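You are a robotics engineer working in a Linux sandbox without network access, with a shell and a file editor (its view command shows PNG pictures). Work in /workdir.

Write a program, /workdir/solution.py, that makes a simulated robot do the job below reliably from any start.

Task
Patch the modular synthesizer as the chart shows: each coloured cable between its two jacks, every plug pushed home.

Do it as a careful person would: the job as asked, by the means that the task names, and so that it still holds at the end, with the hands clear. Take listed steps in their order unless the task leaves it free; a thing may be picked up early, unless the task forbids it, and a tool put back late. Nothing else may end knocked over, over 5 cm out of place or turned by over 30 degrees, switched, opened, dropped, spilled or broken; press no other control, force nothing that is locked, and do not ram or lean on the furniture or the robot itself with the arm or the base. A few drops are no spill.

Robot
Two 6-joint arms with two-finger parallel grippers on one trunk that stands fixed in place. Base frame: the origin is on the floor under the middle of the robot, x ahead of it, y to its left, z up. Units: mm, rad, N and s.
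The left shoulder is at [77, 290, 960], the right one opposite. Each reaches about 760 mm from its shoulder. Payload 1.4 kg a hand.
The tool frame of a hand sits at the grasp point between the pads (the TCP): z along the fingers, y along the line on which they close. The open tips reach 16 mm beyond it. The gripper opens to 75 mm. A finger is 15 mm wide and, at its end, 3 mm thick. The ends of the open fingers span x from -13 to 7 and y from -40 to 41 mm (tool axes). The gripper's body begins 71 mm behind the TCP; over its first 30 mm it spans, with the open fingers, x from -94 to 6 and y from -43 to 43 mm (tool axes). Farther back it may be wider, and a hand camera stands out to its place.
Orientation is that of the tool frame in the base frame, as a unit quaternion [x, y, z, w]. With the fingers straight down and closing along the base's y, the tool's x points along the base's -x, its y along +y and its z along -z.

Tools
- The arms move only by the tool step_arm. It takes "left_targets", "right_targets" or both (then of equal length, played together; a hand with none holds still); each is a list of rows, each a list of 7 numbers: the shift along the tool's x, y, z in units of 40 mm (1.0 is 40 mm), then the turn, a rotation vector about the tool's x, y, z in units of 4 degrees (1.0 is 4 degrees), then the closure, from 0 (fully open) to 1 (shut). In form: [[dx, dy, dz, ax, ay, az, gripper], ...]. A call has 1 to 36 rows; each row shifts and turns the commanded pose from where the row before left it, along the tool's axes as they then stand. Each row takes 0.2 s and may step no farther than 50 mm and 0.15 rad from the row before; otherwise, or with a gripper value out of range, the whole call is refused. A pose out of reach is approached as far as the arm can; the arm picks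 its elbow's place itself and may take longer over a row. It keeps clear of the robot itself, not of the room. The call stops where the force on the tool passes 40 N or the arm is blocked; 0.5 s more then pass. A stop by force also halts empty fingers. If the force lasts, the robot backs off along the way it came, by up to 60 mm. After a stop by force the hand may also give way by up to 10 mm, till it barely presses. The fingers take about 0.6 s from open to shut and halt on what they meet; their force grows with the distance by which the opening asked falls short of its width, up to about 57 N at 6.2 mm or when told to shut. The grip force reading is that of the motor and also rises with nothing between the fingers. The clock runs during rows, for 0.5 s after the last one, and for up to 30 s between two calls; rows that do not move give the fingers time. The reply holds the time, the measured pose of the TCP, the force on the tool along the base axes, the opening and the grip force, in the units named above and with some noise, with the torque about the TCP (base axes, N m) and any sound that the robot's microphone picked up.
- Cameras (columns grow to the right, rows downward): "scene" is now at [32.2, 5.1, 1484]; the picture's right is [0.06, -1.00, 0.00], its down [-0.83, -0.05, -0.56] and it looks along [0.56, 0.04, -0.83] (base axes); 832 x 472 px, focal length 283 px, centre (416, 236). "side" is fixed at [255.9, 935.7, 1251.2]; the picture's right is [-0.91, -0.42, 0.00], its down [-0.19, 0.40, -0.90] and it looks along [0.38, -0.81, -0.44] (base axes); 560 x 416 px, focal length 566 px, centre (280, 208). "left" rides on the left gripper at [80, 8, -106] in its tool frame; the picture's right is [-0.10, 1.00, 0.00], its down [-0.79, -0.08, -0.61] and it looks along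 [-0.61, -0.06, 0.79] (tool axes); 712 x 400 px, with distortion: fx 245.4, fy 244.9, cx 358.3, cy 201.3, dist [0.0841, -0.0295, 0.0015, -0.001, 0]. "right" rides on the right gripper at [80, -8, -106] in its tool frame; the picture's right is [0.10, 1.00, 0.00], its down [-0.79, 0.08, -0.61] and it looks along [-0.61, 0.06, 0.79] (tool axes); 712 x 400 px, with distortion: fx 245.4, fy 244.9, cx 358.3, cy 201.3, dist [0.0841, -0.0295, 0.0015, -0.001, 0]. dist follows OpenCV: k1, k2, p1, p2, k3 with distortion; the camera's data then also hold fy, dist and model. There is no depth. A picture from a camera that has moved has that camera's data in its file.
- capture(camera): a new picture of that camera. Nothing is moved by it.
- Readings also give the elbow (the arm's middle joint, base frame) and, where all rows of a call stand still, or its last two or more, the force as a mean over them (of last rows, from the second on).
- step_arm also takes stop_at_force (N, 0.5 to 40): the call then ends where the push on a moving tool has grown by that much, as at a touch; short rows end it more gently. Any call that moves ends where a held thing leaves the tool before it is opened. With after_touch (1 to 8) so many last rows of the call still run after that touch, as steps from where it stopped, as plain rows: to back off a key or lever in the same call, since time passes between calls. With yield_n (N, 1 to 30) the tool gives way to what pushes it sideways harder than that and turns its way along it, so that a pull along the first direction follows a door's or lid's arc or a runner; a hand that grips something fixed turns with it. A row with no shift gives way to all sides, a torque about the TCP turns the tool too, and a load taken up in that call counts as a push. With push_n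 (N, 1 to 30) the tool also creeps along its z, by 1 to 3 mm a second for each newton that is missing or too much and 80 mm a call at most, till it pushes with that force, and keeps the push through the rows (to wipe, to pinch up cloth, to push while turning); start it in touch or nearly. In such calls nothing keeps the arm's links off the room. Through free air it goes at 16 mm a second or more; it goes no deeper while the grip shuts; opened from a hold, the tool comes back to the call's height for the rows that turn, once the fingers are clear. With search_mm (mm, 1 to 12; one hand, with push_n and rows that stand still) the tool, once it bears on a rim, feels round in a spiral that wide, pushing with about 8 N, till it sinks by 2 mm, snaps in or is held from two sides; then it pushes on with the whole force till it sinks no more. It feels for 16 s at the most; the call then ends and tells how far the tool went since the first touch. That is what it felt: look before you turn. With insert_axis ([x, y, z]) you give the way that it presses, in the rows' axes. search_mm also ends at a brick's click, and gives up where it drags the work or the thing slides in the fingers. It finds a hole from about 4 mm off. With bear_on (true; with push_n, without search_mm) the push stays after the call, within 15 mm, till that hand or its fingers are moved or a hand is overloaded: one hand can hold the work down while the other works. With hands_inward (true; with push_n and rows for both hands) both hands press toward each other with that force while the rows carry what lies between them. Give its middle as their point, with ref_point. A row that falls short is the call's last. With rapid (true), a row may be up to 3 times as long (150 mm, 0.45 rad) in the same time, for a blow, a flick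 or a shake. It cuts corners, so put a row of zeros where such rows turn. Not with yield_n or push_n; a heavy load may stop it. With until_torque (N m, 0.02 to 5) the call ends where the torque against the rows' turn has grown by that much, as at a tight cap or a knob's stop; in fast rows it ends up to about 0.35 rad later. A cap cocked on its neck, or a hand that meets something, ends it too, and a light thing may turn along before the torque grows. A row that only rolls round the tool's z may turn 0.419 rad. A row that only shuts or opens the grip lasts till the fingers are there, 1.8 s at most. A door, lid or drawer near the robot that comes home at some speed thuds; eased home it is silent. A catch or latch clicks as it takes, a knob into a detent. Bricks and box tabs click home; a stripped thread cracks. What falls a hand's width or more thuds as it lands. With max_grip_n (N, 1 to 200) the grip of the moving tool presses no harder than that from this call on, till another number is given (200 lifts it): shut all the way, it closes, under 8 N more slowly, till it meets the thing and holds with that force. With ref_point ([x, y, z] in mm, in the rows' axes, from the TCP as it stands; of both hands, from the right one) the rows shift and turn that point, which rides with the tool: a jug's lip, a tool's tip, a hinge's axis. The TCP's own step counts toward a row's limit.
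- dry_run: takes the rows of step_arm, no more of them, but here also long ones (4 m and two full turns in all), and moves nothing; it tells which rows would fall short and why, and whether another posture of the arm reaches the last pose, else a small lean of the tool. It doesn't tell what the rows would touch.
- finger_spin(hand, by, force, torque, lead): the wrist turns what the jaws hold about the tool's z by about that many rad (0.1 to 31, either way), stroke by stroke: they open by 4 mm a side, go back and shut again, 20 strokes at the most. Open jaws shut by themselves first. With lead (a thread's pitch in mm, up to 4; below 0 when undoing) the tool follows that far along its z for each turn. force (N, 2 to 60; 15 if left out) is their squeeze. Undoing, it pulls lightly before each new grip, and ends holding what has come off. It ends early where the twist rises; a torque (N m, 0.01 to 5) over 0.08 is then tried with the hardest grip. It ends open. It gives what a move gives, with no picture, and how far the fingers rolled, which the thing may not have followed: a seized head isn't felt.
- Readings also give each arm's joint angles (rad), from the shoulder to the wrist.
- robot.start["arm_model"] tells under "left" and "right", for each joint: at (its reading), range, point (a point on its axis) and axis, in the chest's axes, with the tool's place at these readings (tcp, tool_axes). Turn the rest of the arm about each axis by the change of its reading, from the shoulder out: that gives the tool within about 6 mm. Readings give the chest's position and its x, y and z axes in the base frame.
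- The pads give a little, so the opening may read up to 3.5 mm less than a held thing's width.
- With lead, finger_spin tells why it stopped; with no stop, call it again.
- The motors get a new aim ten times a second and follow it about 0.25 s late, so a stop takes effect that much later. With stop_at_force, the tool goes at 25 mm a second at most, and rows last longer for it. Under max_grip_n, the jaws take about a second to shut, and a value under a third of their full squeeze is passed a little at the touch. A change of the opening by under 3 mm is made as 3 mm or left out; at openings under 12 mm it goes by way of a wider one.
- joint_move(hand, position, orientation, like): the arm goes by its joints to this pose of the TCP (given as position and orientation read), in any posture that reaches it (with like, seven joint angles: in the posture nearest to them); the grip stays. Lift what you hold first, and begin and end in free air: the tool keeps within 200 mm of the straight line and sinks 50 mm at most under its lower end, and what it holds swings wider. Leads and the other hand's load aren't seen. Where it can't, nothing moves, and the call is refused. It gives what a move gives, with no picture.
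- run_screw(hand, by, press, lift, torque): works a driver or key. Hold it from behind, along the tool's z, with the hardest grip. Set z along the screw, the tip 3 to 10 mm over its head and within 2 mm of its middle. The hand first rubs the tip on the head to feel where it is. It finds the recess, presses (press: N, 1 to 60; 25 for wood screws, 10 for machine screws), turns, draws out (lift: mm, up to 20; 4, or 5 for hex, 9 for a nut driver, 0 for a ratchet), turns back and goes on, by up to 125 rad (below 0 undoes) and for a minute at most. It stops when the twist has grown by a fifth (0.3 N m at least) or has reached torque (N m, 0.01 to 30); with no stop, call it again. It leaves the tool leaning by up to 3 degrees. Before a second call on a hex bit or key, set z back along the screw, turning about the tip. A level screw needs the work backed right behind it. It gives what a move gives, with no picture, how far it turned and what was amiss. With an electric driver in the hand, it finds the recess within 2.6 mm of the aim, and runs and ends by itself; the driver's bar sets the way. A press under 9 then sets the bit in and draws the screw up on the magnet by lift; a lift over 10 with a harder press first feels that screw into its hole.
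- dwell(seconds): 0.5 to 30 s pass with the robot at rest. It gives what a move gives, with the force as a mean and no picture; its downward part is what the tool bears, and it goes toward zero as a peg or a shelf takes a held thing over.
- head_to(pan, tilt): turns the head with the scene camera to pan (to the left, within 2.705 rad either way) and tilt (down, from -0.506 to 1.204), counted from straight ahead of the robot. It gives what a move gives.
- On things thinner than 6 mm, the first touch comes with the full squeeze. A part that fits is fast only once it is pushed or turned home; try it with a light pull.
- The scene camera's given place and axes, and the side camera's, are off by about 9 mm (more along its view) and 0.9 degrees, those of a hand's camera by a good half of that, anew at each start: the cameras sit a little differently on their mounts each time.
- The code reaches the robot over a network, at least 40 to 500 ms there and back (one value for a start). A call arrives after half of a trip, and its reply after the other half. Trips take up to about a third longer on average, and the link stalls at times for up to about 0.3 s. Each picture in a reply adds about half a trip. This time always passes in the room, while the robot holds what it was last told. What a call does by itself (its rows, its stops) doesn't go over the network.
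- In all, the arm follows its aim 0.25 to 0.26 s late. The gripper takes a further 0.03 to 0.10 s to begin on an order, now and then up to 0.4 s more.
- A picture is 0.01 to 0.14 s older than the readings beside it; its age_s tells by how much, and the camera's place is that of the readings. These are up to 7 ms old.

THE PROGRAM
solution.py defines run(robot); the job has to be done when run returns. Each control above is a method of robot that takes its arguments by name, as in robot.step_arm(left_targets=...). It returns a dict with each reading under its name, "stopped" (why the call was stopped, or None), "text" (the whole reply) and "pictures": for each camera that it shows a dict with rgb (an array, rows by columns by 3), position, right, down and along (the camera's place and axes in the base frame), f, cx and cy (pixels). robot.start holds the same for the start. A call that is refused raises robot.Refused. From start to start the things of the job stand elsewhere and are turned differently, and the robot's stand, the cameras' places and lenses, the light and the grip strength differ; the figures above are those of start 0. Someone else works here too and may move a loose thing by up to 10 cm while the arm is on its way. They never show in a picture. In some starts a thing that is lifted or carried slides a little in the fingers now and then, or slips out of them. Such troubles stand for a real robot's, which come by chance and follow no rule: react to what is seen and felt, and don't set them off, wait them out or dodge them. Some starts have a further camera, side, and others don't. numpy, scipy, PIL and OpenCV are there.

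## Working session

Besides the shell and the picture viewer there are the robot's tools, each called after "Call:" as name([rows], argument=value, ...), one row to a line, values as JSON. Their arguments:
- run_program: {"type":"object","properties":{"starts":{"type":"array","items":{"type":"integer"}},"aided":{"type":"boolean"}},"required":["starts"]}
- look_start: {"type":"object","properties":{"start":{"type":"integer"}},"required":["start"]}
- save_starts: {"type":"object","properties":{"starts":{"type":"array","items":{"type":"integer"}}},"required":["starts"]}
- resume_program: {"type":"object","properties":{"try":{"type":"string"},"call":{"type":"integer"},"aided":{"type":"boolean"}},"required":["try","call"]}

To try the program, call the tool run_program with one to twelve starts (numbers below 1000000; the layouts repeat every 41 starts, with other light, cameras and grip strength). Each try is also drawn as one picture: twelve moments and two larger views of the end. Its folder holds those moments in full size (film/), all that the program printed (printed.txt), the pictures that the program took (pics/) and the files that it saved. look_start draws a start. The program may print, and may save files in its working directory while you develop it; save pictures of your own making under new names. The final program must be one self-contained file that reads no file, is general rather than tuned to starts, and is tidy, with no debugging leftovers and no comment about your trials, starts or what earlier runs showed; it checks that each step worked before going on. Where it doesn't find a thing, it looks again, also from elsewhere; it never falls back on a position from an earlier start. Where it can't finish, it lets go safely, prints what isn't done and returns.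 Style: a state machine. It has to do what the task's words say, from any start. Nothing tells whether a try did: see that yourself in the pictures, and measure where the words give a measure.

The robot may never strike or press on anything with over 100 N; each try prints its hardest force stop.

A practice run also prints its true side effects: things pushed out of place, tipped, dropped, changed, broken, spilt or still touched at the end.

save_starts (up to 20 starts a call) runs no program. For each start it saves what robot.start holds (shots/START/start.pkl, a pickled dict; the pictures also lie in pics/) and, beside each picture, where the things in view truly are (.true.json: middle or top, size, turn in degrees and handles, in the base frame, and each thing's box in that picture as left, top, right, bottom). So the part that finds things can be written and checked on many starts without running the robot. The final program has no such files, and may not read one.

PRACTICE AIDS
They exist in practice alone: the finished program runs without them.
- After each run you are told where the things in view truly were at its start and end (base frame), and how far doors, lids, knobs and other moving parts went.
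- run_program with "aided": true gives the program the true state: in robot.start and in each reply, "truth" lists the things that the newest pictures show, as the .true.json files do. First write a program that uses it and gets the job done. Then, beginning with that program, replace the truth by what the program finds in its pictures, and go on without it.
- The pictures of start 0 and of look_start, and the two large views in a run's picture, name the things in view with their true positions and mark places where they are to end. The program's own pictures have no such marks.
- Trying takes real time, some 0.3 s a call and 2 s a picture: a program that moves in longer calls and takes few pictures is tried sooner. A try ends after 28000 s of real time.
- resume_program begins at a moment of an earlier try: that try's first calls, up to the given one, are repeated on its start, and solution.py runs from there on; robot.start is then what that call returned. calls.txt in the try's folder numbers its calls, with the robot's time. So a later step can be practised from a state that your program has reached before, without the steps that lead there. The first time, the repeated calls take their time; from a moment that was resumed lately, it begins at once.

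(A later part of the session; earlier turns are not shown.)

```bash
cd /workdir && cat src/d_plug.py src/e_job.py src/z_dev.py build.sh
```

```text
# ---------------------------------------------------------------- plugs
# Plug frame: origin at the root of the pin, z along the pin, y along the line on which the fingers close on it.

PIN, BODY, BODY_RADIUS = 14.0, 24.5, 5.0
# Hue and its tolerance (degrees), and the saturations between which a pixel comes to count as that colour.
COLOURS = {"green": (127, 36, 0.15, 0.35), "yellow": (44, 13, 0.50, 0.64), "red": (2, 12, 0.30, 0.55),
           "purple": (277, 30, 0.18, 0.35), "blue": (220, 22, 0.27, 0.45)}


def tint(rgb, colour):
    """How much each pixel has this colour, from 0 to 1."""
    middle, tolerance, pale, full = COLOURS[colour]
    rgb = cv2.GaussianBlur(rgb.astype(np.float32), (0, 0), 0.6)
    hue = cv2.cvtColor(rgb, cv2.COLOR_RGB2HSV)[..., 0]
    saturation = np.ptp(rgb, axis=2) / (rgb.max(axis=2) + 10)
    return (np.clip((saturation - pale) / (full - pale), 0, 1)
            * np.clip(2.5 - 2 * np.abs(wrap(hue - middle)) / tolerance, 0, 1)).astype(np.float32)


def plug_frame(root, axis, across):
    z = unit(axis)
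    x = unit(np.cross(across, z))
    return Pose(root, np.column_stack([x, np.cross(z, x), z]))


def grasp(angle, along, depth):
    """The tool's pose in the plug frame: the pin points `angle` degrees from the fingers toward the camera,
    and the plug's point at `along` lies `depth` beyond the TCP."""
    R = about_y(-angle)
    return Pose(np.array([0, 0, along]) - R @ [0, 0, depth], R)


def outline_scores(view, image, roots, axes, band):
    """For each plug pose, by how much the image is stronger `band` mm inside its outline than outside."""
    sight = unit(roots - 12 * axes - view.pose.p)
    across = unit(np.cross(axes, sight))
    onward = np.cross(sight, across)
    bulge = np.abs(np.sum(axes * sight, axis=1))[:, None, None] * onward[:, None]
    # Each row: along the axis, across it, toward the rim of an end face, and onward in the picture.
    inner, outer = [], []
    for side in (1, -1):
        for along in np.linspace(-BODY + 2, -2, 7):
            inner.append([along, side * (BODY_RADIUS - band), 0, 0])
            outer.append([along, side * (BODY_RADIUS + band), 0, 0])
        for off in (1.0, 2.2, 3.2):
            rim = np.sqrt(BODY_RADIUS ** 2 - off ** 2)
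            inner.append([0, side * off, rim, -band])
            outer.append([0, side * off, rim, band])
        for along, radius in ((-BODY - 4, 3.3), (-BODY - 8, 2.7)):
            inner.append([along, side * max(radius - band, 0), 0, 0])
            outer.append([along, side * (radius + band), 0, 0])
    marks = np.array(inner + outer)[..., None]
    points = (roots[:, None] + marks[:, 0] * axes[:, None] + marks[:, 1] * across[:, None]
              + marks[:, 2] * bulge + marks[:, 3] * onward[:, None])
    values = view.sample(points, image)
    return np.mean(values[:, :len(inner)] - values[:, len(inner):], axis=1)


def fit_plug(view, image, guess, spread):
    """The pose near a guess at which a plug best matches a tint image, and how well (0 to 1).
    `spread` is the doubt in the guess: along its three axes (mm) and about its x and y (degrees)."""
    def poses(draws):
        offsets = draws * spread
        about = np.radians(offsets[:, 3:])
        axes = np.column_stack([np.sin(about[:, 1]), -np.sin(about[:, 0]), np.cos(about).prod(axis=1)])
        return guess(offsets[:, :3]), unit(axes) @ guess.R.T

    random = np.random.default_rng(0)
    draws = 1.3 * random.normal(size=(4000, 5))
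    for band, kept in ((2.5, 100), (2.0, 60), (1.5, 60), (1.2, 60), (1.2, 100)):
        scores = outline_scores(view, image, *poses(draws), band)
        best = draws[np.argsort(0.01 * np.sum(draws ** 2, axis=1) - scores)[:kept]]
        jitter = np.minimum(0.3, 0.25 * band * np.array([1, 1, 1, 3, 3]) / spread)
        draws = best[random.integers(kept, size=1500)] + jitter * random.normal(size=(1500, 5))
    near = np.linalg.norm(best - best[0], axis=1) < 2
    roots, axes = poses(best[near].mean(axis=0, keepdims=True))
    return plug_frame(roots[0], axes[0], guess.R[:, 1]), float(outline_scores(view, image, roots, axes, 1.5)[0])


def lying_plugs(view, colour, z, centre, reach):
    """The plugs of a colour that lie at height z within reach of a point, best first, each with its match."""
    image = tint(view.rgb, colour)
    grid = level_grid(centre, (reach, reach), 2.0, z)
    middles = grid[cv2.blur(view.sample(grid, image), (3, 3)) > 0.55]
    middles = middles[::len(middles) // 1200 + 1]
    angles = np.radians(np.arange(0, 360, 15))
    ways = np.column_stack([np.cos(angles), np.sin(angles), 0 * angles])
    axes = np.tile(ways, (len(middles), 1))
    roots = np.repeat(middles, len(ways), axis=0) + 12 * axes
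    scores = outline_scores(view, image, roots, axes, 2.5) if len(roots) else np.zeros(0)
    found = []
    while len(found) < 3 and scores.max(initial=0) > 0.4:
        best = np.argmax(scores)
        middle = roots[best] - 12 * axes[best]
        fits = [fit_plug(view, image, plug_frame(middle + 12 * axis, axis, np.cross(axis, UP)), [0.1, 2, 6, 8, 0.1])
                for axis in (axes[best], -axes[best])]
        plug, score = max(fits, key=lambda fit: fit[1])
        found.append((plug, score))
        local = plug.inv()(roots - 12 * axes)
        scores[(np.abs(local[:, 1]) < 9) & (np.abs(local[:, 2] + 20) < 35)] = scores[best] = 0
    return sorted(found, key=lambda fit: -fit[1])


# ---------------------------------------------------------------- the job

TABLE_Z, BOARD_Z = 740.0, 749.0
PARKED = {"left": Pose([250, 450, 1000], hand_axes(30, 0)), "right": Pose([265, -450, 976], hand_axes(0, 0))}
# The hand's outermost points in the tool frame: fingertips, camera, gripper body and wrist.
HULL = np.array([[0, 0, 16], [104, 0, -100], [104, 0, -130], [75, 0, -100], [-94, 50, -64], [-94, -50, -64],
                 [10, 50, -64], [10, -50, -64], [-44, 0, -200]], float)
HOLD = grasp(25, -14, 8)


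class Job:
    def __init__(self, robot):
        self.robot = robot
        self.rig = Rig(robot)
        self.known = self.rig.known

    def work(self, state, hook):
        while state:
            hook(self, state)
            state = getattr(self, state)()

    def headroom(self, pose, floor):
        """How far the hand keeps above a level, off the robot's own platform and in front of the chart."""
        points = pose(HULL)
        x, _, z = points.T
        behind = self.known.panel().inv()(points)[:, 0]
        return min((z - floor).min(), np.maximum(x - 175, z - 895).min(), (110 + 0.3 * (z - 800) - behind).min())

    def survey(self):
        self.rig.open("left", 0, 0)
        self.rig.open("right", 0, 0)
        self.rig.move(PARKED)
        view = View(self.robot.capture(camera="scene")["pictures"]["scene"])
        panel, score = search_panel(view, Pose([500, 270, PANEL_Z]), np.arange(-60, 61, 2))
        log(panel.p, heading(panel.R[:, 0]), score)
        self.known.place_panel(panel)
        return "calibrate"

    def viewpoints(self, side, count):
        """Hand poses that show the panel from postures as unlike as possible, the best view of it first."""
        random, panel, mount = np.random.default_rng(0), self.known.panel(), self.known.mount(side)
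        poses, joints, overview = [], [], []
        for trial in range(6000):
            R = hand_axes(*random.uniform([-100, -15, -50], [100, 85, 50]))
            sight = unit(R @ mount.R @ [random.uniform(-0.5, 0.5), random.uniform(-0.5, -0.15), 1])
            target = panel([-15, random.uniform(-110, 70), 0])
            pose = Pose(target - sight * random.uniform(160, 280 + trial / 20) - R @ mount.p, R)
            if sight[2] < -0.42 and self.headroom(pose, 860) > 0 and self.rig.spare(side, pose) > 0.12:
                local = (pose @ mount).inv()(panel(LANDMARKS))
                x, y = local[:, 0] / local[:, 2], local[:, 1] / local[:, 2]
                seen = np.sum((local[:, 2] > 0) & (np.abs(x) < 1.2) & (y > -0.7) & (y < 0.9 * np.abs(x) - 0.2) & (y < 0.3))
                if seen >= 12:
                    poses.append(pose)
                    joints.append(self.known.joints(side, pose) * [1.5, 1.5, 1.5, 1, 1, 0.8])
                    overview.append(seen - 10 * sight[2])
            if len(poses) >= 150:
                break
        joints, chosen = np.array(joints), [int(np.argmax(overview))]
        while len(chosen) < min(count, len(poses)):
            chosen.append(int(np.argmax(np.linalg.norm(joints[:, None] - joints[chosen], axis=2).min(axis=1))))
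        for i in range(1, len(chosen)):
            chosen[i:] = sorted(chosen[i:], key=lambda j: norm(joints[j] - joints[chosen[i - 1]]))
        return [poses[i] for i in chosen]

    def travel(self, side, goal, floor, rest=2):
        """Moves a hand to a pose, by way of a higher one if it would dip under a level on the way."""
        route = self.rig.route(side, goal)
        if min(self.headroom(route(u), floor) for u in np.linspace(0.2, 0.8, 7)) < 0:
            self.rig.move({side: route(0.5).shifted([0, 0, 50])})
        return self.rig.move({side: goal}, rest=rest)

    def calibrate(self):
        for side, count in (("left", 9), ("right", 7)):
            for pose in self.viewpoints(side, count):
                self.travel(side, pose, 840)
                before = self.known.panel().inv() @ self.rig.pose(side)
                view = self.rig.look(side)
                found = self.known.sight_panel(view)
                e = (self.known.panel().inv() @ self.rig.pose(side)).minus(before)
                log(side, pose.p, found, e[:3], np.degrees(e[3:]))
            self.travel(side, PARKED[side] if side == "left" else Pose([350, -100, 950], hand_axes(0, 0)), 840, 0)
        log(self.known.panel().p, heading(self.known.panel().R[:, 0]))
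        self.known.revise()
        log(self.known.panel().p, heading(self.known.panel().R[:, 0]))
        return "look_for_plug"

    def look_for_plug(self):
        self.colour, self.jacks = "green", ["ENVELOPE GATE", "STEPS CLOCK"]
        self.carried = None
        self.rig.open("right", 18, 0)
        self.rig.move({"right": Pose([400, -20, 860], hand_axes(0, 0))}, rest=2)
        view = self.rig.look("right")
        found = lying_plugs(view, self.colour, BOARD_Z + 5, [420, 0], 220)
        log([(p.p, s) for p, s in found])
        self.plug, self.other = sorted([p for p, s in found if s > 0.7], key=lambda p: -p.p[1])[:2]
        compare(self.colour, self.plug)
        return "pick"

    def pick(self):
        rig = self.rig
        rig.open("right", 18, 0)
        rig.move({"right": self.plug @ grasp(80, -45, 16).shifted([50, 0, 0])}, rest=2)
        view = rig.look("right")
        found = lying_plugs(view, self.colour, BOARD_Z + 5, self.plug.p, 60)
        self.plug, score = min([f for f in found if f[1] > 0.6], key=lambda f: norm(f[0].p - self.plug.p))
        note("pick", view, plug=self.plug)
        log(self.plug.p, score); compare(self.colour, self.plug)
        goal = self.plug @ grasp(115, 9.5, 11.5)
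        rig.move({"right": goal.shifted([0, 0, 14])}, rest=1)
        log(rig.settle("right", goal.shifted([0, 0, 10]), 1.2))
        reply = rig.play({"right": [rig.arms["right"].aim.shifted([0, 0, -3 * i]) for i in range(1, 9)]}, stop_at_force=6)
        log(rig.pose("right").p - goal.p, rig.pose("right")([6, 0, 16]))
        rig.open("right", 0, 4)
        log("gap", rig.arms["right"].gap, rig.pose("right").p - goal.p)
        assert rig.arms["right"].gap > 0.5
        self.held = rig.pose("right").inv() @ self.plug
        self.held.p[1] = 0
        rig.look("right"); compare(self.colour, rig.pose("right") @ self.held)
        rig.move({"right": rig.pose("right").shifted([10, 0, 70])}, rest=1)
        log("gap", rig.arms["right"].gap)
        snap(); compare(self.colour, rig.pose("right") @ self.held)
        return "carry" if self.carried else "present"

    def present(self):
        rig = self.rig
        R = hand_axes(75, 60)
        root = np.r_[self.plug.p[:2] + [40, 0], 860] if len(self.jacks) == 2 and not self.carried else np.array([400, 150, 900])
        rig.open("left", 50, 0)
        pose = Pose(root - R @ self.held.p, R)
        self.turned = Pose(R=about_z(90))
        plug = pose @ self.held
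        rig.move({"right": pose, "left": plug @ self.turned @ Pose([70, 0, -70]) @ HOLD})
        log("gap", rig.arms["right"].gap)
        rig.move({"left": plug @ self.turned @ Pose([35, 0, -12]) @ HOLD}, rest=2)
        return "take"

    def take(self):
        rig = self.rig
        view = rig.look("left")
        self.known.sight_panel(view)
        view = rig.placed(view)
        guess = rig.pose("right") @ self.held
        plug, score = fit_plug(view, tint(view.rgb, self.colour), guess, [4, 0.3, 4, 0.5, 12])
        note("take", view, plug=plug, guess=guess)
        e = guess.inv() @ plug
        log(score, e.p, np.degrees(turn_vector(e.R)))
        snap(); compare(self.colour, plug)
        rig.open("left", 22, 0)
        goal = plug @ self.turned @ HOLD
        rig.move({"left": goal}, pace=10, rest=2)
        log(rig.settle("left", goal))
        self.carried = rig.pose("left").inv() @ plug @ self.turned
        self.carried.p[1] = 0
        rig.open("left", 0, 4)
        log("gaps", rig.arms["left"].gap, rig.arms["right"].gap, rig.arms["left"].force, rig.arms["right"].force)
        rig.open("right", 18, 3)
        rig.move({"right": rig.pose("right") @ Pose([10, 0, -50])}, rest=1)
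        log("gaps", rig.arms["left"].gap, rig.arms["right"].gap)
        view = rig.look("left")
        guess = rig.pose("left") @ self.carried
        plug, score = fit_plug(view, tint(view.rgb, self.colour), guess, [0.3, 1, 3, 2, 0.3])
        note("held", view, plug=plug, guess=guess)
        e = guess.inv() @ plug
        log(score, e.p, np.degrees(turn_vector(e.R)))
        snap("side", "right"); compare(self.colour, guess)
        if len(self.jacks) == 1:
            return "carry"
        rig.move({"left": Pose(self.other.p + [40, 170, 130], hand_axes(0, 25))})
        self.plug = self.other
        return "pick"

    def carry(self):
        rig = self.rig
        panel = self.known.panel()
        self.jack = self.jacks.pop(0)
        jack = panel(JACKS[self.jack])
        yaw = heading(panel.R[:, 0])
        self.upright = hand_axes(yaw, 0)
        goals = {"left": Pose(jack + [0, 0, 100], self.upright) @ self.carried.inv()}
        goals["right"] = Pose([400, 100, 920], hand_axes(75, 60))
        rig.move(goals)
        snap("side", "scene")
        return "aim"

    def over(self, height):
        return Pose(self.known.panel()(JACKS[self.jack]) + [0, 0, PIN + height], self.upright) @ self.carried.inv()

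    def aim(self):
        rig = self.rig
        for height in (30, 4):
            rig.move({"left": self.over(height)}, pace=20, rest=2)
            log(rig.settle("left", self.over(height)))
            before = self.known.panel().inv() @ rig.pose("left")
            view = rig.look("left")
            found = self.known.sight_panel(view)
            view = rig.placed(view)
            e = (self.known.panel().inv() @ rig.pose("left")).minus(before)
            guess = rig.pose("left") @ self.carried
            plug, score = fit_plug(view, tint(view.rgb, self.colour), guess, [0.3, 1, 3, 2, 0.3])
            note("aim", view, plug=plug, guess=guess, points=self.known.panel()(LANDMARKS))
            d = guess.inv() @ plug
            log(found, e[:3], np.degrees(e[3:]), score, d.p, np.degrees(turn_vector(d.R)))
            snap(); compare(self.colour, guess)
        log(rig.settle("left", self.over(3), 0.5))
        return "push"

    def push(self):
        rig = self.rig
        def show():
            p = self.known.panel().inv() @ rig.pose("left") @ self.carried
            log("root", p.p - JACKS[self.jack], "axis", p.R[:, 2], rig.arms["left"].force, rig.arms["left"].gap)
        show()
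        axis = [float(v) for v in self.carried.R[:, 2]]
        rig.play({"left": []}, 10, push_n=20, search_mm=4, insert_axis=axis)
        rig.arms["left"].aim = rig.arms["left"].reading
        show()
        view = rig.look("left"); snap(); compare(self.colour, rig.pose("left") @ self.carried)
        note("pushed", view, guess=rig.pose("left") @ self.carried)
        rig.open("left", 20, 4)
        view = rig.look("left"); snap(); log(true_plugs(self.colour))
        rig.move({"left": rig.pose("left").shifted([-30, 0, 70])}, pace=20, rest=1)
        view = rig.look("left"); snap("side", "scene"); log(true_plugs(self.colour))
        return "present" if self.jacks else "stop"

    def stop(self):
        self.rig.move(PARKED)
        snap("side", "scene")
        return None


# ---------------------------------------------------------------- development harness
import pickle, time, os
np.set_printoptions(precision=2, suppress=True, linewidth=200)
KEYS = ('t:', 'left_', 'right_', 'chest', 'head', 'left joints', 'right joints')
class Spy:
    def __init__(s, robot, n=0): s.r = robot; s.n = n; s.start = robot.start; s.Refused = robot.Refused; s.t0 = time.time(); s.truth = None; s.t = 0
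    def __getattr__(s, name):
        def call(**kw):
            r = getattr(s.r, name)(**kw); s.n += 1; s.truth = r.get('truth', s.truth); s.t = r.get('t', s.t)
            for c, pic in (r.get('pictures') or {}).items():
                import json
                cv2.imwrite('p_%03d_%s.png' % (s.n, c), pic['rgb'][..., ::-1], [cv2.IMWRITE_PNG_COMPRESSION, 1])
                json.dump({k: np.asarray(v).tolist() for k, v in pic.items() if k != 'rgb'}, open('p_%03d_%s.json' % (s.n, c), 'w'))
            notes = [l for l in r['text'].split('\n') if l and not l.startswith(KEYS) and not l.startswith('stops so far')]
            if name != 'capture' and notes: print('   #%d' % s.n, name, {k: v for k, v in kw.items() if 'targets' not in k}, [n[:330] for n in notes])
            return r
        return call
SPY = [None]
def log(*a): print('[%d t%.0f w%.0f]' % (SPY[0].n, SPY[0].t, time.time() - SPY[0].t0), *a, flush=True)
def freeze(o, memo):
    if isinstance(o, Spy): return ('@spy',)
    if isinstance(o, dict): return {k: freeze(v, memo) for k, v in o.items() if k != 'sightings'}
    if isinstance(o, (list, tuple, set)): return type(o)(freeze(v, memo) for v in o)
    if type(o).__name__ in globals() and hasattr(o, '__dict__') and not isinstance(o, np.ndarray):
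        if id(o) in memo: return ('@ref', id(o))
        memo[id(o)] = 1; return ('@obj', id(o), type(o).__name__, freeze(o.__dict__, memo))
    return o
def thaw(o, memo):
    if isinstance(o, tuple) and o and isinstance(o[0], str) and o[0][:1] == '@':
        if o[0] == '@spy': return SPY[0]
        if o[0] == '@ref': return memo[o[1]]
        x = memo[o[1]] = object.__new__(globals()[o[2]]); x.__dict__.update(thaw(o[3], memo))
        if o[2] == 'Calibration': x.sightings = []
        return x
    if isinstance(o, dict): return {k: thaw(v, memo) for k, v in o.items()}
    if isinstance(o, (list, tuple, set)): return type(o)(thaw(v, memo) for v in o)
    return o
def checkpoint(job, state):
    log('=====', state); pickle.dump((SPY[0].n, state, freeze(job, {})), open('ck_%03d_%s.pk' % (SPY[0].n, state), 'wb'))
def note(tag, view, **kw):
    pickle.dump(dict(tag=tag, n=SPY[0].n, side=getattr(view, 'side', 'scene'), pose=(view.pose.p, view.pose.R), **freeze(kw, {})), open('v_%03d_%s.pk' % (SPY[0].n, tag), 'wb'))
def snap(*cams):
    for c in cams or ('side',):
        try: SPY[0].capture(camera=c)
        except SPY[0].Refused: pass
def true_plugs(col):
    out = []
    for t in SPY[0].truth or []:
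        if t['name'] == col + ' mini plug':
            y = np.radians(t['yaw']); a = np.radians(t['tilt']); ax = -np.array([-np.sin(a) * np.sin(y), np.sin(a) * np.cos(y), np.cos(a)])
            out.append((np.array(t['centre']) + 11 * ax, ax))
    return out
def compare(col, P):
    T = true_plugs(col)
    if T:
        p, a = min(T, key=lambda t: norm(t[0] - P.p)); log('   truth-est', p - P.p, 'in plug frame', P.R.T @ (p - P.p), np.degrees(P.R.T @ a)[:2])
_play = Rig.play
def play(self, paths, rest=0, **kw):
    r = _play(self, paths, rest, **kw)
    if VERBOSE: log('     lag', *[(h[0], np.round(e[:3], 1).tolist(), np.round(np.degrees(e[3:]), 1).tolist(), self.arms[h].force.tolist()) for h in paths for e in [self.arms[h].reading.minus(self.arms[h].aim)]])
    return r
Rig.play = play
VERBOSE = True
def run(robot):
    spy = SPY[0] = Spy(robot)
    if robot.start.get('t', 99) > 0.5:
        spy.n, state, frozen = pickle.load(open(RESUME, 'rb')); job = thaw(frozen, {}); state = RESUME_STATE or state
    else: job, state = Job(spy), 'survey'
    job.work(state, checkpoint)
#!/bin/bash
# usage: build.sh [checkpoint [state]]
cd /workdir
cat src/a_head.py src/b_panel.py src/c_arm.py src/d_plug.py src/e_job.py src/z_dev.py > solution.py
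echo "RESUME='$( [ -n "$1" ] && realpath $1)';RESUME_STATE='$2'" >> solution.py
[ -f tmp/extra.py ] && cat tmp/extra.py >> solution.py
python3 -c "import ast;ast.parse(open('solution.py').read())"
```

```bash
cd /workdir && cat tmp/show.py tmp/lib.py; ls runs/016_start3 | head -100; cat src/b_panel.py
```

```text
exec(open('/workdir/tmp/lib.py').read())
import os
# show.py run first last [cols scale]: pictures of calls first..last with the noted plugs drawn in
run=glob.glob('/workdir/runs/%03d_*'%int(sys.argv[1]))[0];a,b=int(sys.argv[2]),int(sys.argv[3])
cols=int(sys.argv[4]) if len(sys.argv)>4 else 3;k=float(sys.argv[5]) if len(sys.argv)>5 else .8
only=sys.argv[6].split(',') if len(sys.argv)>6 and sys.argv[6]!='-' else None
crop=[int(x) for x in sys.argv[7].split(',')] if len(sys.argv)>7 else None
def thaw(o,memo):
    if isinstance(o,tuple) and o and isinstance(o[0],str):
        if o[0]=='@ref': return memo[o[1]]
        if o[0]=='@obj': memo[o[1]]=Pose(o[3]['p'],o[3]['R']);return memo[o[1]]
    if isinstance(o,dict): return {k:thaw(v,memo) for k,v in o.items()}
    if isinstance(o,list): return [thaw(v,memo) for v in o]
    return o
ims=[]
for f in sorted(glob.glob(run+'/p_*.png'),key=lambda f:int(os.path.basename(f).split('_')[1])):
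    n=int(os.path.basename(f).split('_')[1])
    if not a<=n<=b: continue
    notes=[thaw(pickle.load(open(g,'rb')),{}) for g in glob.glob(run+'/v_%03d_*.pk'%n)]
    if only and not any(o in f or any(o==d['tag'] for d in notes) for o in only): continue
    v=load_view(f);im=cv2.resize(v.rgb,None,fx=k,fy=k,interpolation=cv2.INTER_CUBIC if k>1 else cv2.INTER_AREA);tag=''
    if os.environ.get('G'): im=(255*(im/255.)**float(os.environ['G'])).astype(np.uint8)
    for d in notes:
        w=v.at(Pose(*d['pose']));tag+=' '+d['tag']
        if os.environ.get('N'): continue
        for key,col in (('guess',(255,0,255)),('plug',(255,255,255)),('plugs',(255,255,255))):
            P=d.get(key)
            for p in (P if isinstance(P,list) else [P] if P else []): draw_plug(im,w,p,k,col)
        for p in np.reshape(d.get('points',[]),(-1,3)):
            cv2.circle(im,tuple(int(x) for x in np.clip((w.project(p)+.5)*k-.5,-999,9999)*16),32,(0,255,255),1,cv2.LINE_AA,4)
    if crop and v.width==712: im=im[int(crop[1]*k):int(crop[3]*k),int(crop[0]*k):int(crop[2]*k)].copy()
    cv2.putText(im,os.path.basename(f)[2:-4]+tag,(4,14),0,0.45,(255,255,0),1);ims.append(im)
h=max(i.shape[0] for i in ims);w=max(i.shape[1] for i in ims);M=np.zeros((-(-len(ims)//cols)*h,cols*w,3),np.uint8)
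for j,i in enumerate(ims): M[j//cols*h:j//cols*h+i.shape[0],j%cols*w:j%cols*w+i.shape[1]]=i
save('a.png',M);print(len(ims),M.shape)
import sys,pickle,json,glob,time
for f in ('a_head','b_panel','c_arm','d_plug'): exec(open('/workdir/src/%s.py'%f).read())
np.set_printoptions(precision=2,suppress=True,linewidth=200)
def start(n): return pickle.load(open('/workdir/shots/%d/start.pkl'%n,'rb'))
def save(name,rgb): cv2.imwrite('/workdir/tmp/'+name,rgb[...,::-1] if rgb.ndim==3 else rgb)
def load_view(path):
    j=json.load(open(path[:-4]+'.json'));j['rgb']=cv2.imread(path)[...,::-1];return View(j)
def draw_plug(im,view,P,k=1,col=(255,255,255)):
    a=P.R[:,2];n=unit(np.cross(a,P.p-view.pose.p))
    pts=[(14,0),(0,1.7),(0,5),(-BODY,5),(-BODY,3.7),(-36,2),(-36,-2),(-BODY,-3.7),(-BODY,-5),(0,-5),(0,-1.7)]
    px=(view.project(np.array([P.p+s*a+r*n for s,r in pts]))+.5)*k-.5
    cv2.polylines(im,[np.round(px*16).astype(np.int32)],True,col,1,cv2.LINE_AA,4)
def load_ck(path):
    g=globals()
    if 'Job' not in g: exec(open('/workdir/src/e_job.py').read(),g)
    if 'thaw' not in g: exec(open('/workdir/src/z_dev.py').read(),g)
    return thaw(pickle.load(open(glob.glob(path)[0],'rb'))[2],{})
calls.txt
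ck_036_look_for_plug.pk
ck_038_pick.pk
ck_050_present.pk
ck_052_take.pk
ck_064_pick.pk
ck_075_carry.pk
ck_078_aim.pk
ck_096_push.pk
ck_106_present.pk
ck_108_take.pk
ck_121_carry.pk
ck_124_aim.pk
ck_142_push.pk
ck_152_stop.pk
film
film.png
p_038_right.json
p_038_right.png
p_040_right.json
p_040_right.png
p_048_right.json
p_048_right.png
p_050_side.json
p_050_side.png
p_053_left.json
p_053_left.png
p_054_side.json
p_054_side.png
p_061_left.json
p_061_left.png
p_062_side.json
p_062_side.png
p_063_right.json
p_063_right.png
p_066_right.json
p_066_right.png
p_073_right.json
p_073_right.png
p_075_side.json
p_075_side.png
p_077_side.json
p_077_side.png
p_078_scene.json
p_078_scene.png
p_084_left.json
p_084_left.png
p_085_side.json
p_085_side.png
p_091_left.json
p_091_left.png
p_092_side.json
p_092_side.png
p_098_left.json
p_098_left.png
p_099_side.json
p_099_side.png
p_101_left.json
p_101_left.png
p_102_side.json
p_102_side.png
p_104_left.json
p_104_left.png
p_105_side.json
p_105_side.png
p_106_scene.json
p_106_scene.png
p_109_left.json
p_109_left.png
p_110_side.json
p_110_side.png
p_119_left.json
p_119_left.png
p_120_side.json
p_120_side.png
p_121_right.json
p_121_right.png
p_123_side.json
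p_123_side.png
p_124_scene.json
p_124_scene.png
p_130_left.json
p_130_left.png
p_131_side.json
p_131_side.png
p_137_left.json
p_137_left.png
p_138_side.json
p_138_side.png
p_144_left.json
p_144_left.png
p_145_side.json
p_145_side.png
p_147_left.json
p_147_left.png
p_148_side.json
p_148_side.png
p_150_left.json
p_150_left.png
p_151_side.json
# ---------------------------------------------------------------- the synthesizer's panel
# Panel frame: origin in the middle of the panel's face, x toward its knobs, y to the left, z up.

PANEL_Z = 788.0
MODULES = {"STEPS": ("PITCH", "GATE", "CLOCK"), "OSCILLATOR": ("PITCH", "RAMP", "PULSE"),
           "FILTER": ("INPUT", "OUTPUT", "CUTOFF"), "ENVELOPE": ("GATE", "OUTPUT", "INVERT"),
           "VOLUME": ("INPUT", "OUTPUT", "LEVEL")}
MODULE_Y = 132.0 - 66.0 * np.arange(5)
JACKS = {f"{module} {label}": np.array([x, middle + dy, 0.0])
         for (module, labels), middle in zip(MODULES.items(), MODULE_Y)
         for label, (x, dy) in zip(labels, ((-50.0, 16.5), (-50.0, -16.5), (-8.0, 0.0)))}
KNOBS = np.array([[36.0, y, 0.0] for y in MODULE_Y])
LANDMARKS = np.array(list(JACKS.values()) + [[x, y, 0.0] for x in (-70.0, 70.0) for y in MODULE_Y[1:] + 33])
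DRAWING_SCALE = 4.0
DRAWING_HALF = np.array([100.0, 200.0])


def draw_panel():
    """The panel as seen from above, its knob side at the top."""
    image = np.full((*(2 * DRAWING_SCALE * DRAWING_HALF).astype(int), 3), 120, np.uint8)

    def fixed(x, y):
        return tuple(int(round(16 * ((half - v) * DRAWING_SCALE - 0.5))) for half, v in zip(DRAWING_HALF[::-1], (y, x)))

    def box(x0, y0, x1, y1, colour):
        cv2.rectangle(image, fixed(x0, y0), fixed(x1, y1), colour, -1, cv2.LINE_AA, 4)

    def disc(x, y, radius, grey):
        cv2.circle(image, fixed(x, y), int(16 * DRAWING_SCALE * radius), (grey,) * 3, -1, cv2.LINE_AA, 4)

    def write(x, y, text, width, height):
        canvas = np.zeros((60, 60 * len(text)), np.uint8)
        cv2.putText(canvas, text, (5, 50), cv2.FONT_HERSHEY_SIMPLEX, 1.6, 255, 5)
        left, top, w, h = cv2.boundingRect(canvas)
        size = (int(width * DRAWING_SCALE), int(height * DRAWING_SCALE))
        ink = cv2.resize(canvas[top:top + h, left:left + w], size, interpolation=cv2.INTER_AREA)[..., None] / 255.0
        u, v = (int(round(c / 16 - s / 2 + 0.5)) for c, s in zip(fixed(x, y), size))
        area = image[v:v + size[1], u:u + size[0]]
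        area[:] = area * (1 - ink) + 60 * ink

    box(-100, 165, -75, -165, (50, 50, 50))
    for side in (1, -1):
        box(-78, 165 * side, 78, 179 * side, (170, 60, 30))
    for index, (module, y) in enumerate(zip(MODULES, MODULE_Y)):
        box(-75, y + 33, 75, y - 33, (226, 216, 186) if index % 2 else (215, 215, 218))
        write(62.5, y, module, min(5.9 * len(module) + 4, 54), 6.5)
        disc(36, y, 10, 35)
        for dx in (-71.2, 71.2):
            disc(dx, y + 27, 2, 150)
            disc(dx, y - 27, 2, 150)
    for y in MODULE_Y[1:] + 33:
        box(-75, y + 0.15, 75, y - 0.15, (90, 90, 90))
    for name, (x, y, _) in JACKS.items():
        label = name.split()[1]
        write(x - 12.6, y, label, min(5.5 * len(label) - 1.3 * label.count("I") ** 0.5 * 2, 27.7), 5.2)
        for radius, grey in ((6.2, 115), (3.0, 170), (2.0, 25)):
            disc(x, y, radius, grey)
    return image


PANEL_DRAWING = draw_panel()
PANEL_GREY = cv2.cvtColor(PANEL_DRAWING, cv2.COLOR_RGB2GRAY).astype(np.float32)


def level_grid(centre, half, step, z):
    """Points on a level plane, laid out as a picture from above with x at its top and y at its left."""
    xs = centre[0] + np.arange(half[0] - step / 2, -half[0], -step)
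    ys = centre[1] + np.arange(half[1] - step / 2, -half[1], -step)
    x, y = np.meshgrid(xs, ys, indexing="ij")
    return np.stack([x, y, np.full_like(x, z)], -1)


def search_panel(view, guess, turns):
    """Where the panel lies near a guess, turned from it by one of `turns`, and how well it matches (0 to 1)."""
    def features(rgb):
        light = np.log(rgb.astype(np.float32) + 12)
        return np.dstack([light.mean(2), 1.5 * (light[..., 0] - light[..., 1]), light[..., 1] - light[..., 2]])

    step = 2.5
    drawing = cv2.resize(PANEL_DRAWING, None, fx=0.1, fy=0.1, interpolation=cv2.INTER_AREA)[9:-9, 8:-8]
    drawing = features(cv2.GaussianBlur(drawing, (0, 0), 0.7))
    grid = level_grid((0, 0), (300, 460), step, 0.0)
    best = (-1.0, None)
    for yaw in turns:
        frame = guess @ Pose(R=about_z(yaw))
        scores = cv2.matchTemplate(features(view.sample(frame(grid))), drawing, cv2.TM_CCOEFF_NORMED)
        _, score, _, (u, v) = cv2.minMaxLoc(scores)
        if score > best[0]:
            corner = grid[v, u] - [(drawing.shape[0] - 1) * step / 2, (drawing.shape[1] - 1) * step / 2, 0]
            best = (score, Pose(frame(corner), frame.R))
    return best[1], best[0]


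def peak(scores):
    """The place of the highest score, to a fraction of a cell, and that score."""
    _, top, _, (u, v) = cv2.minMaxLoc(scores)
    place = np.array([u, v], float)
    for axis, (line, i) in enumerate(((scores[v], u), (scores[:, u], v))):
        if 0 < i < len(line) - 1:
            place[axis] += 0.5 * (line[i + 1] - line[i - 1]) / max(2 * top - line[i - 1] - line[i + 1], 1e-6)
    return place, top


def landmark_scores(view, grey, radius):
    """For each landmark in view (the view is in the panel frame): its expected pixel and its match at each shift."""
    pad = 2 * radius + 40
    padded = cv2.copyMakeBorder(grey, pad, pad, pad, pad, cv2.BORDER_REPLICATE)
    found = []
    for mark in LANDMARKS:
        pixel = view.project(mark)
        corners = view.project(mark + np.array([[9, 12, 0], [9, -12, 0], [-9, 12, 0], [-9, -12, 0]]))
        if not view.shows(pixel, 6 - radius // 2) or corners.min() < -1e3:
            continue
        half = np.clip(np.abs(corners - pixel).max(0), 4, 24).astype(int)
        middle = np.round(pixel).astype(int)
        u, v = np.meshgrid(*(m + (np.arange(3 * (2 * h + 1)) - 3 * h - 1) / 3 for m, h in zip(middle, half)))
        spots = ((DRAWING_HALF - view.on_level(np.stack([u, v], -1), 0.0)[..., :2]) * DRAWING_SCALE - 0.5)
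        spots = spots.astype(np.float32)
        patch = cv2.remap(PANEL_GREY, spots[..., 1], spots[..., 0], cv2.INTER_LINEAR, borderMode=cv2.BORDER_REPLICATE)
        patch = cv2.GaussianBlur(patch, (0, 0), 2.2)[1::3, 1::3]
        low, high = middle - half - radius + pad, middle + half + radius + pad + 1
        window = padded[low[1]:high[1], low[0]:high[0]]
        found.append((mark, pixel, cv2.matchTemplate(window, patch, cv2.TM_CCOEFF_NORMED)))
    return found


def fit_camera(view, expected, root, marks, pixels):
    """The camera pose that puts the marks at these pixels; `root` is a root of its covariance about `expected`."""
    def misfit(z):
        miss = (view.at(expected.nudged(root @ z)).project(marks) - pixels) / 0.3
        length = np.linalg.norm(miss, axis=1, keepdims=True) + 1e-9
        return np.r_[(miss * np.sqrt(4 * np.log1p(length ** 2 / 4)) / length).ravel(), z]

    start = np.linalg.solve(root, view.pose.minus(expected))
    return expected.nudged(root @ least_squares(misfit, start, max_nfev=15).x)


def likely_cameras(view, grey, root):
    """The few camera poses, drawn from the expected spread, at which the landmarks match best."""
    def shifts(marks):
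        return np.stack([view.at(view.pose.nudged(0.1 * column)).project(marks) - view.project(marks)
                         for column in root.T], -1) / 0.1

    inside = LANDMARKS[view.shows(view.project(LANDMARKS))]
    if len(inside) < 4:
        return []
    radius = int(np.clip(3 * np.median(np.linalg.norm(shifts(inside), axis=2).max(1)), 6, 70))
    found = landmark_scores(view, grey, radius)
    slopes = shifts(np.array([mark for mark, _, _ in found]))
    random = np.random.default_rng(0)
    draws = 1.3 * random.normal(size=(12000, 6))
    for share in (0.1, 0.05, 0.025):
        slop = np.ones((2 * int(share * radius + 1) + 1,) * 2, np.uint8)
        total = -0.01 * np.sum(draws ** 2, axis=1)
        for slope, (_, _, scores) in zip(slopes, found):
            u, v = np.clip(np.round(slope @ draws.T).astype(int) + radius, 0, 2 * radius)
            total += cv2.dilate(np.maximum(scores - 0.3, 0) ** 2, slop)[v, u]
        best = draws[np.argsort(-total)[:300]]
        draws = np.repeat(best, 30, axis=0) + 2 * share * random.normal(size=(9000, 6))
    chosen = []
    for draw in best:
        if len(chosen) < 3 and all(np.abs(slopes @ (draw - other)).max() > 8 for other in chosen):
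            chosen.append(draw)
    return [view.pose.nudged(root @ draw) for draw in chosen]


def track_panel(view, covariance):
    """Finds the landmarks in a view given in the panel frame. Returns those that fit and their pixels."""
    grey = cv2.cvtColor(view.rgb, cv2.COLOR_RGB2GRAY).astype(np.float32)
    root = np.linalg.cholesky(covariance + np.diag([1, 1, 1, 2e-5, 2e-5, 2e-5]))
    best = (0.0, [], [])
    for pose in likely_cameras(view, grey, root):
        for reach in (6, 3):
            found = [(mark, pixel, *peak(scores)) for mark, pixel, scores in landmark_scores(view.at(pose), grey, reach)]
            found = [(mark, pixel + place - reach, score) for mark, pixel, place, score in found if score > 0.55]
            if len(found) < 4:
                break
            marks, pixels, scores = map(np.array, zip(*found))
            pose = fit_camera(view.at(pose), view.pose, root, marks, pixels)
        else:
            good = np.linalg.norm(view.at(pose).project(marks) - pixels, axis=1) < 1.0
            best = max(best, (np.sum(scores[good] - 0.45), marks[good], pixels[good]), key=lambda entry: entry[0])
    return best[1:]
```

```bash
cd /workdir && G=0.7 python3 tmp/show.py 16 36 76 3 0.9
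```

```text
12 (1496, 1923, 3)
```

View /workdir/tmp/a.png

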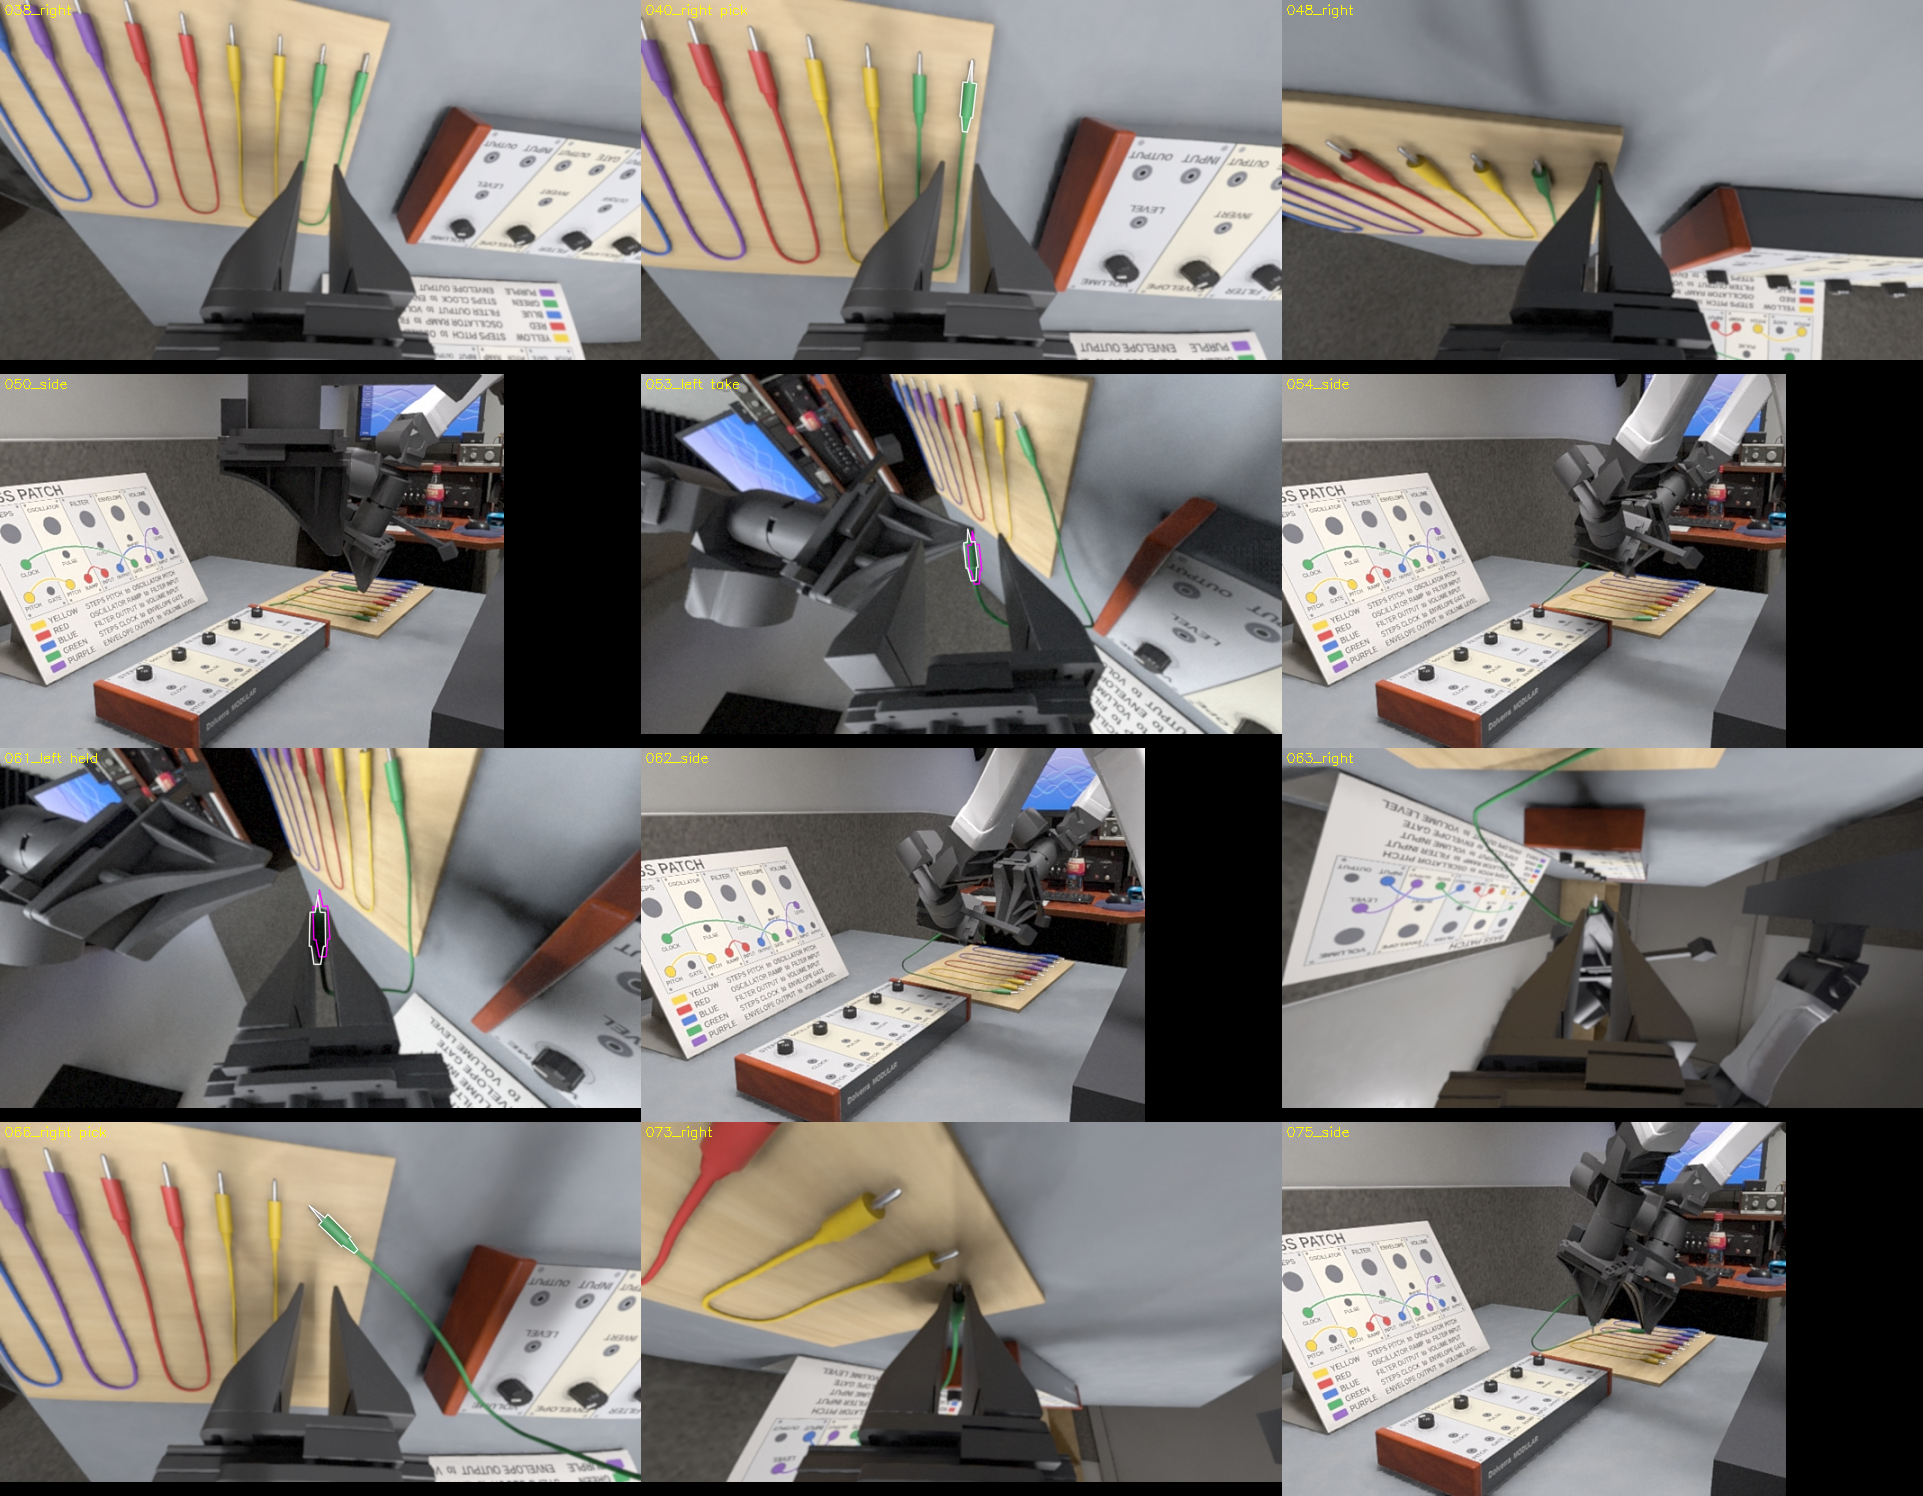

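```bash
cd /workdir && G=0.7 python3 tmp/show.py 16 77 121 4 0.68
```

```text
18 (1605, 2264, 3)
```

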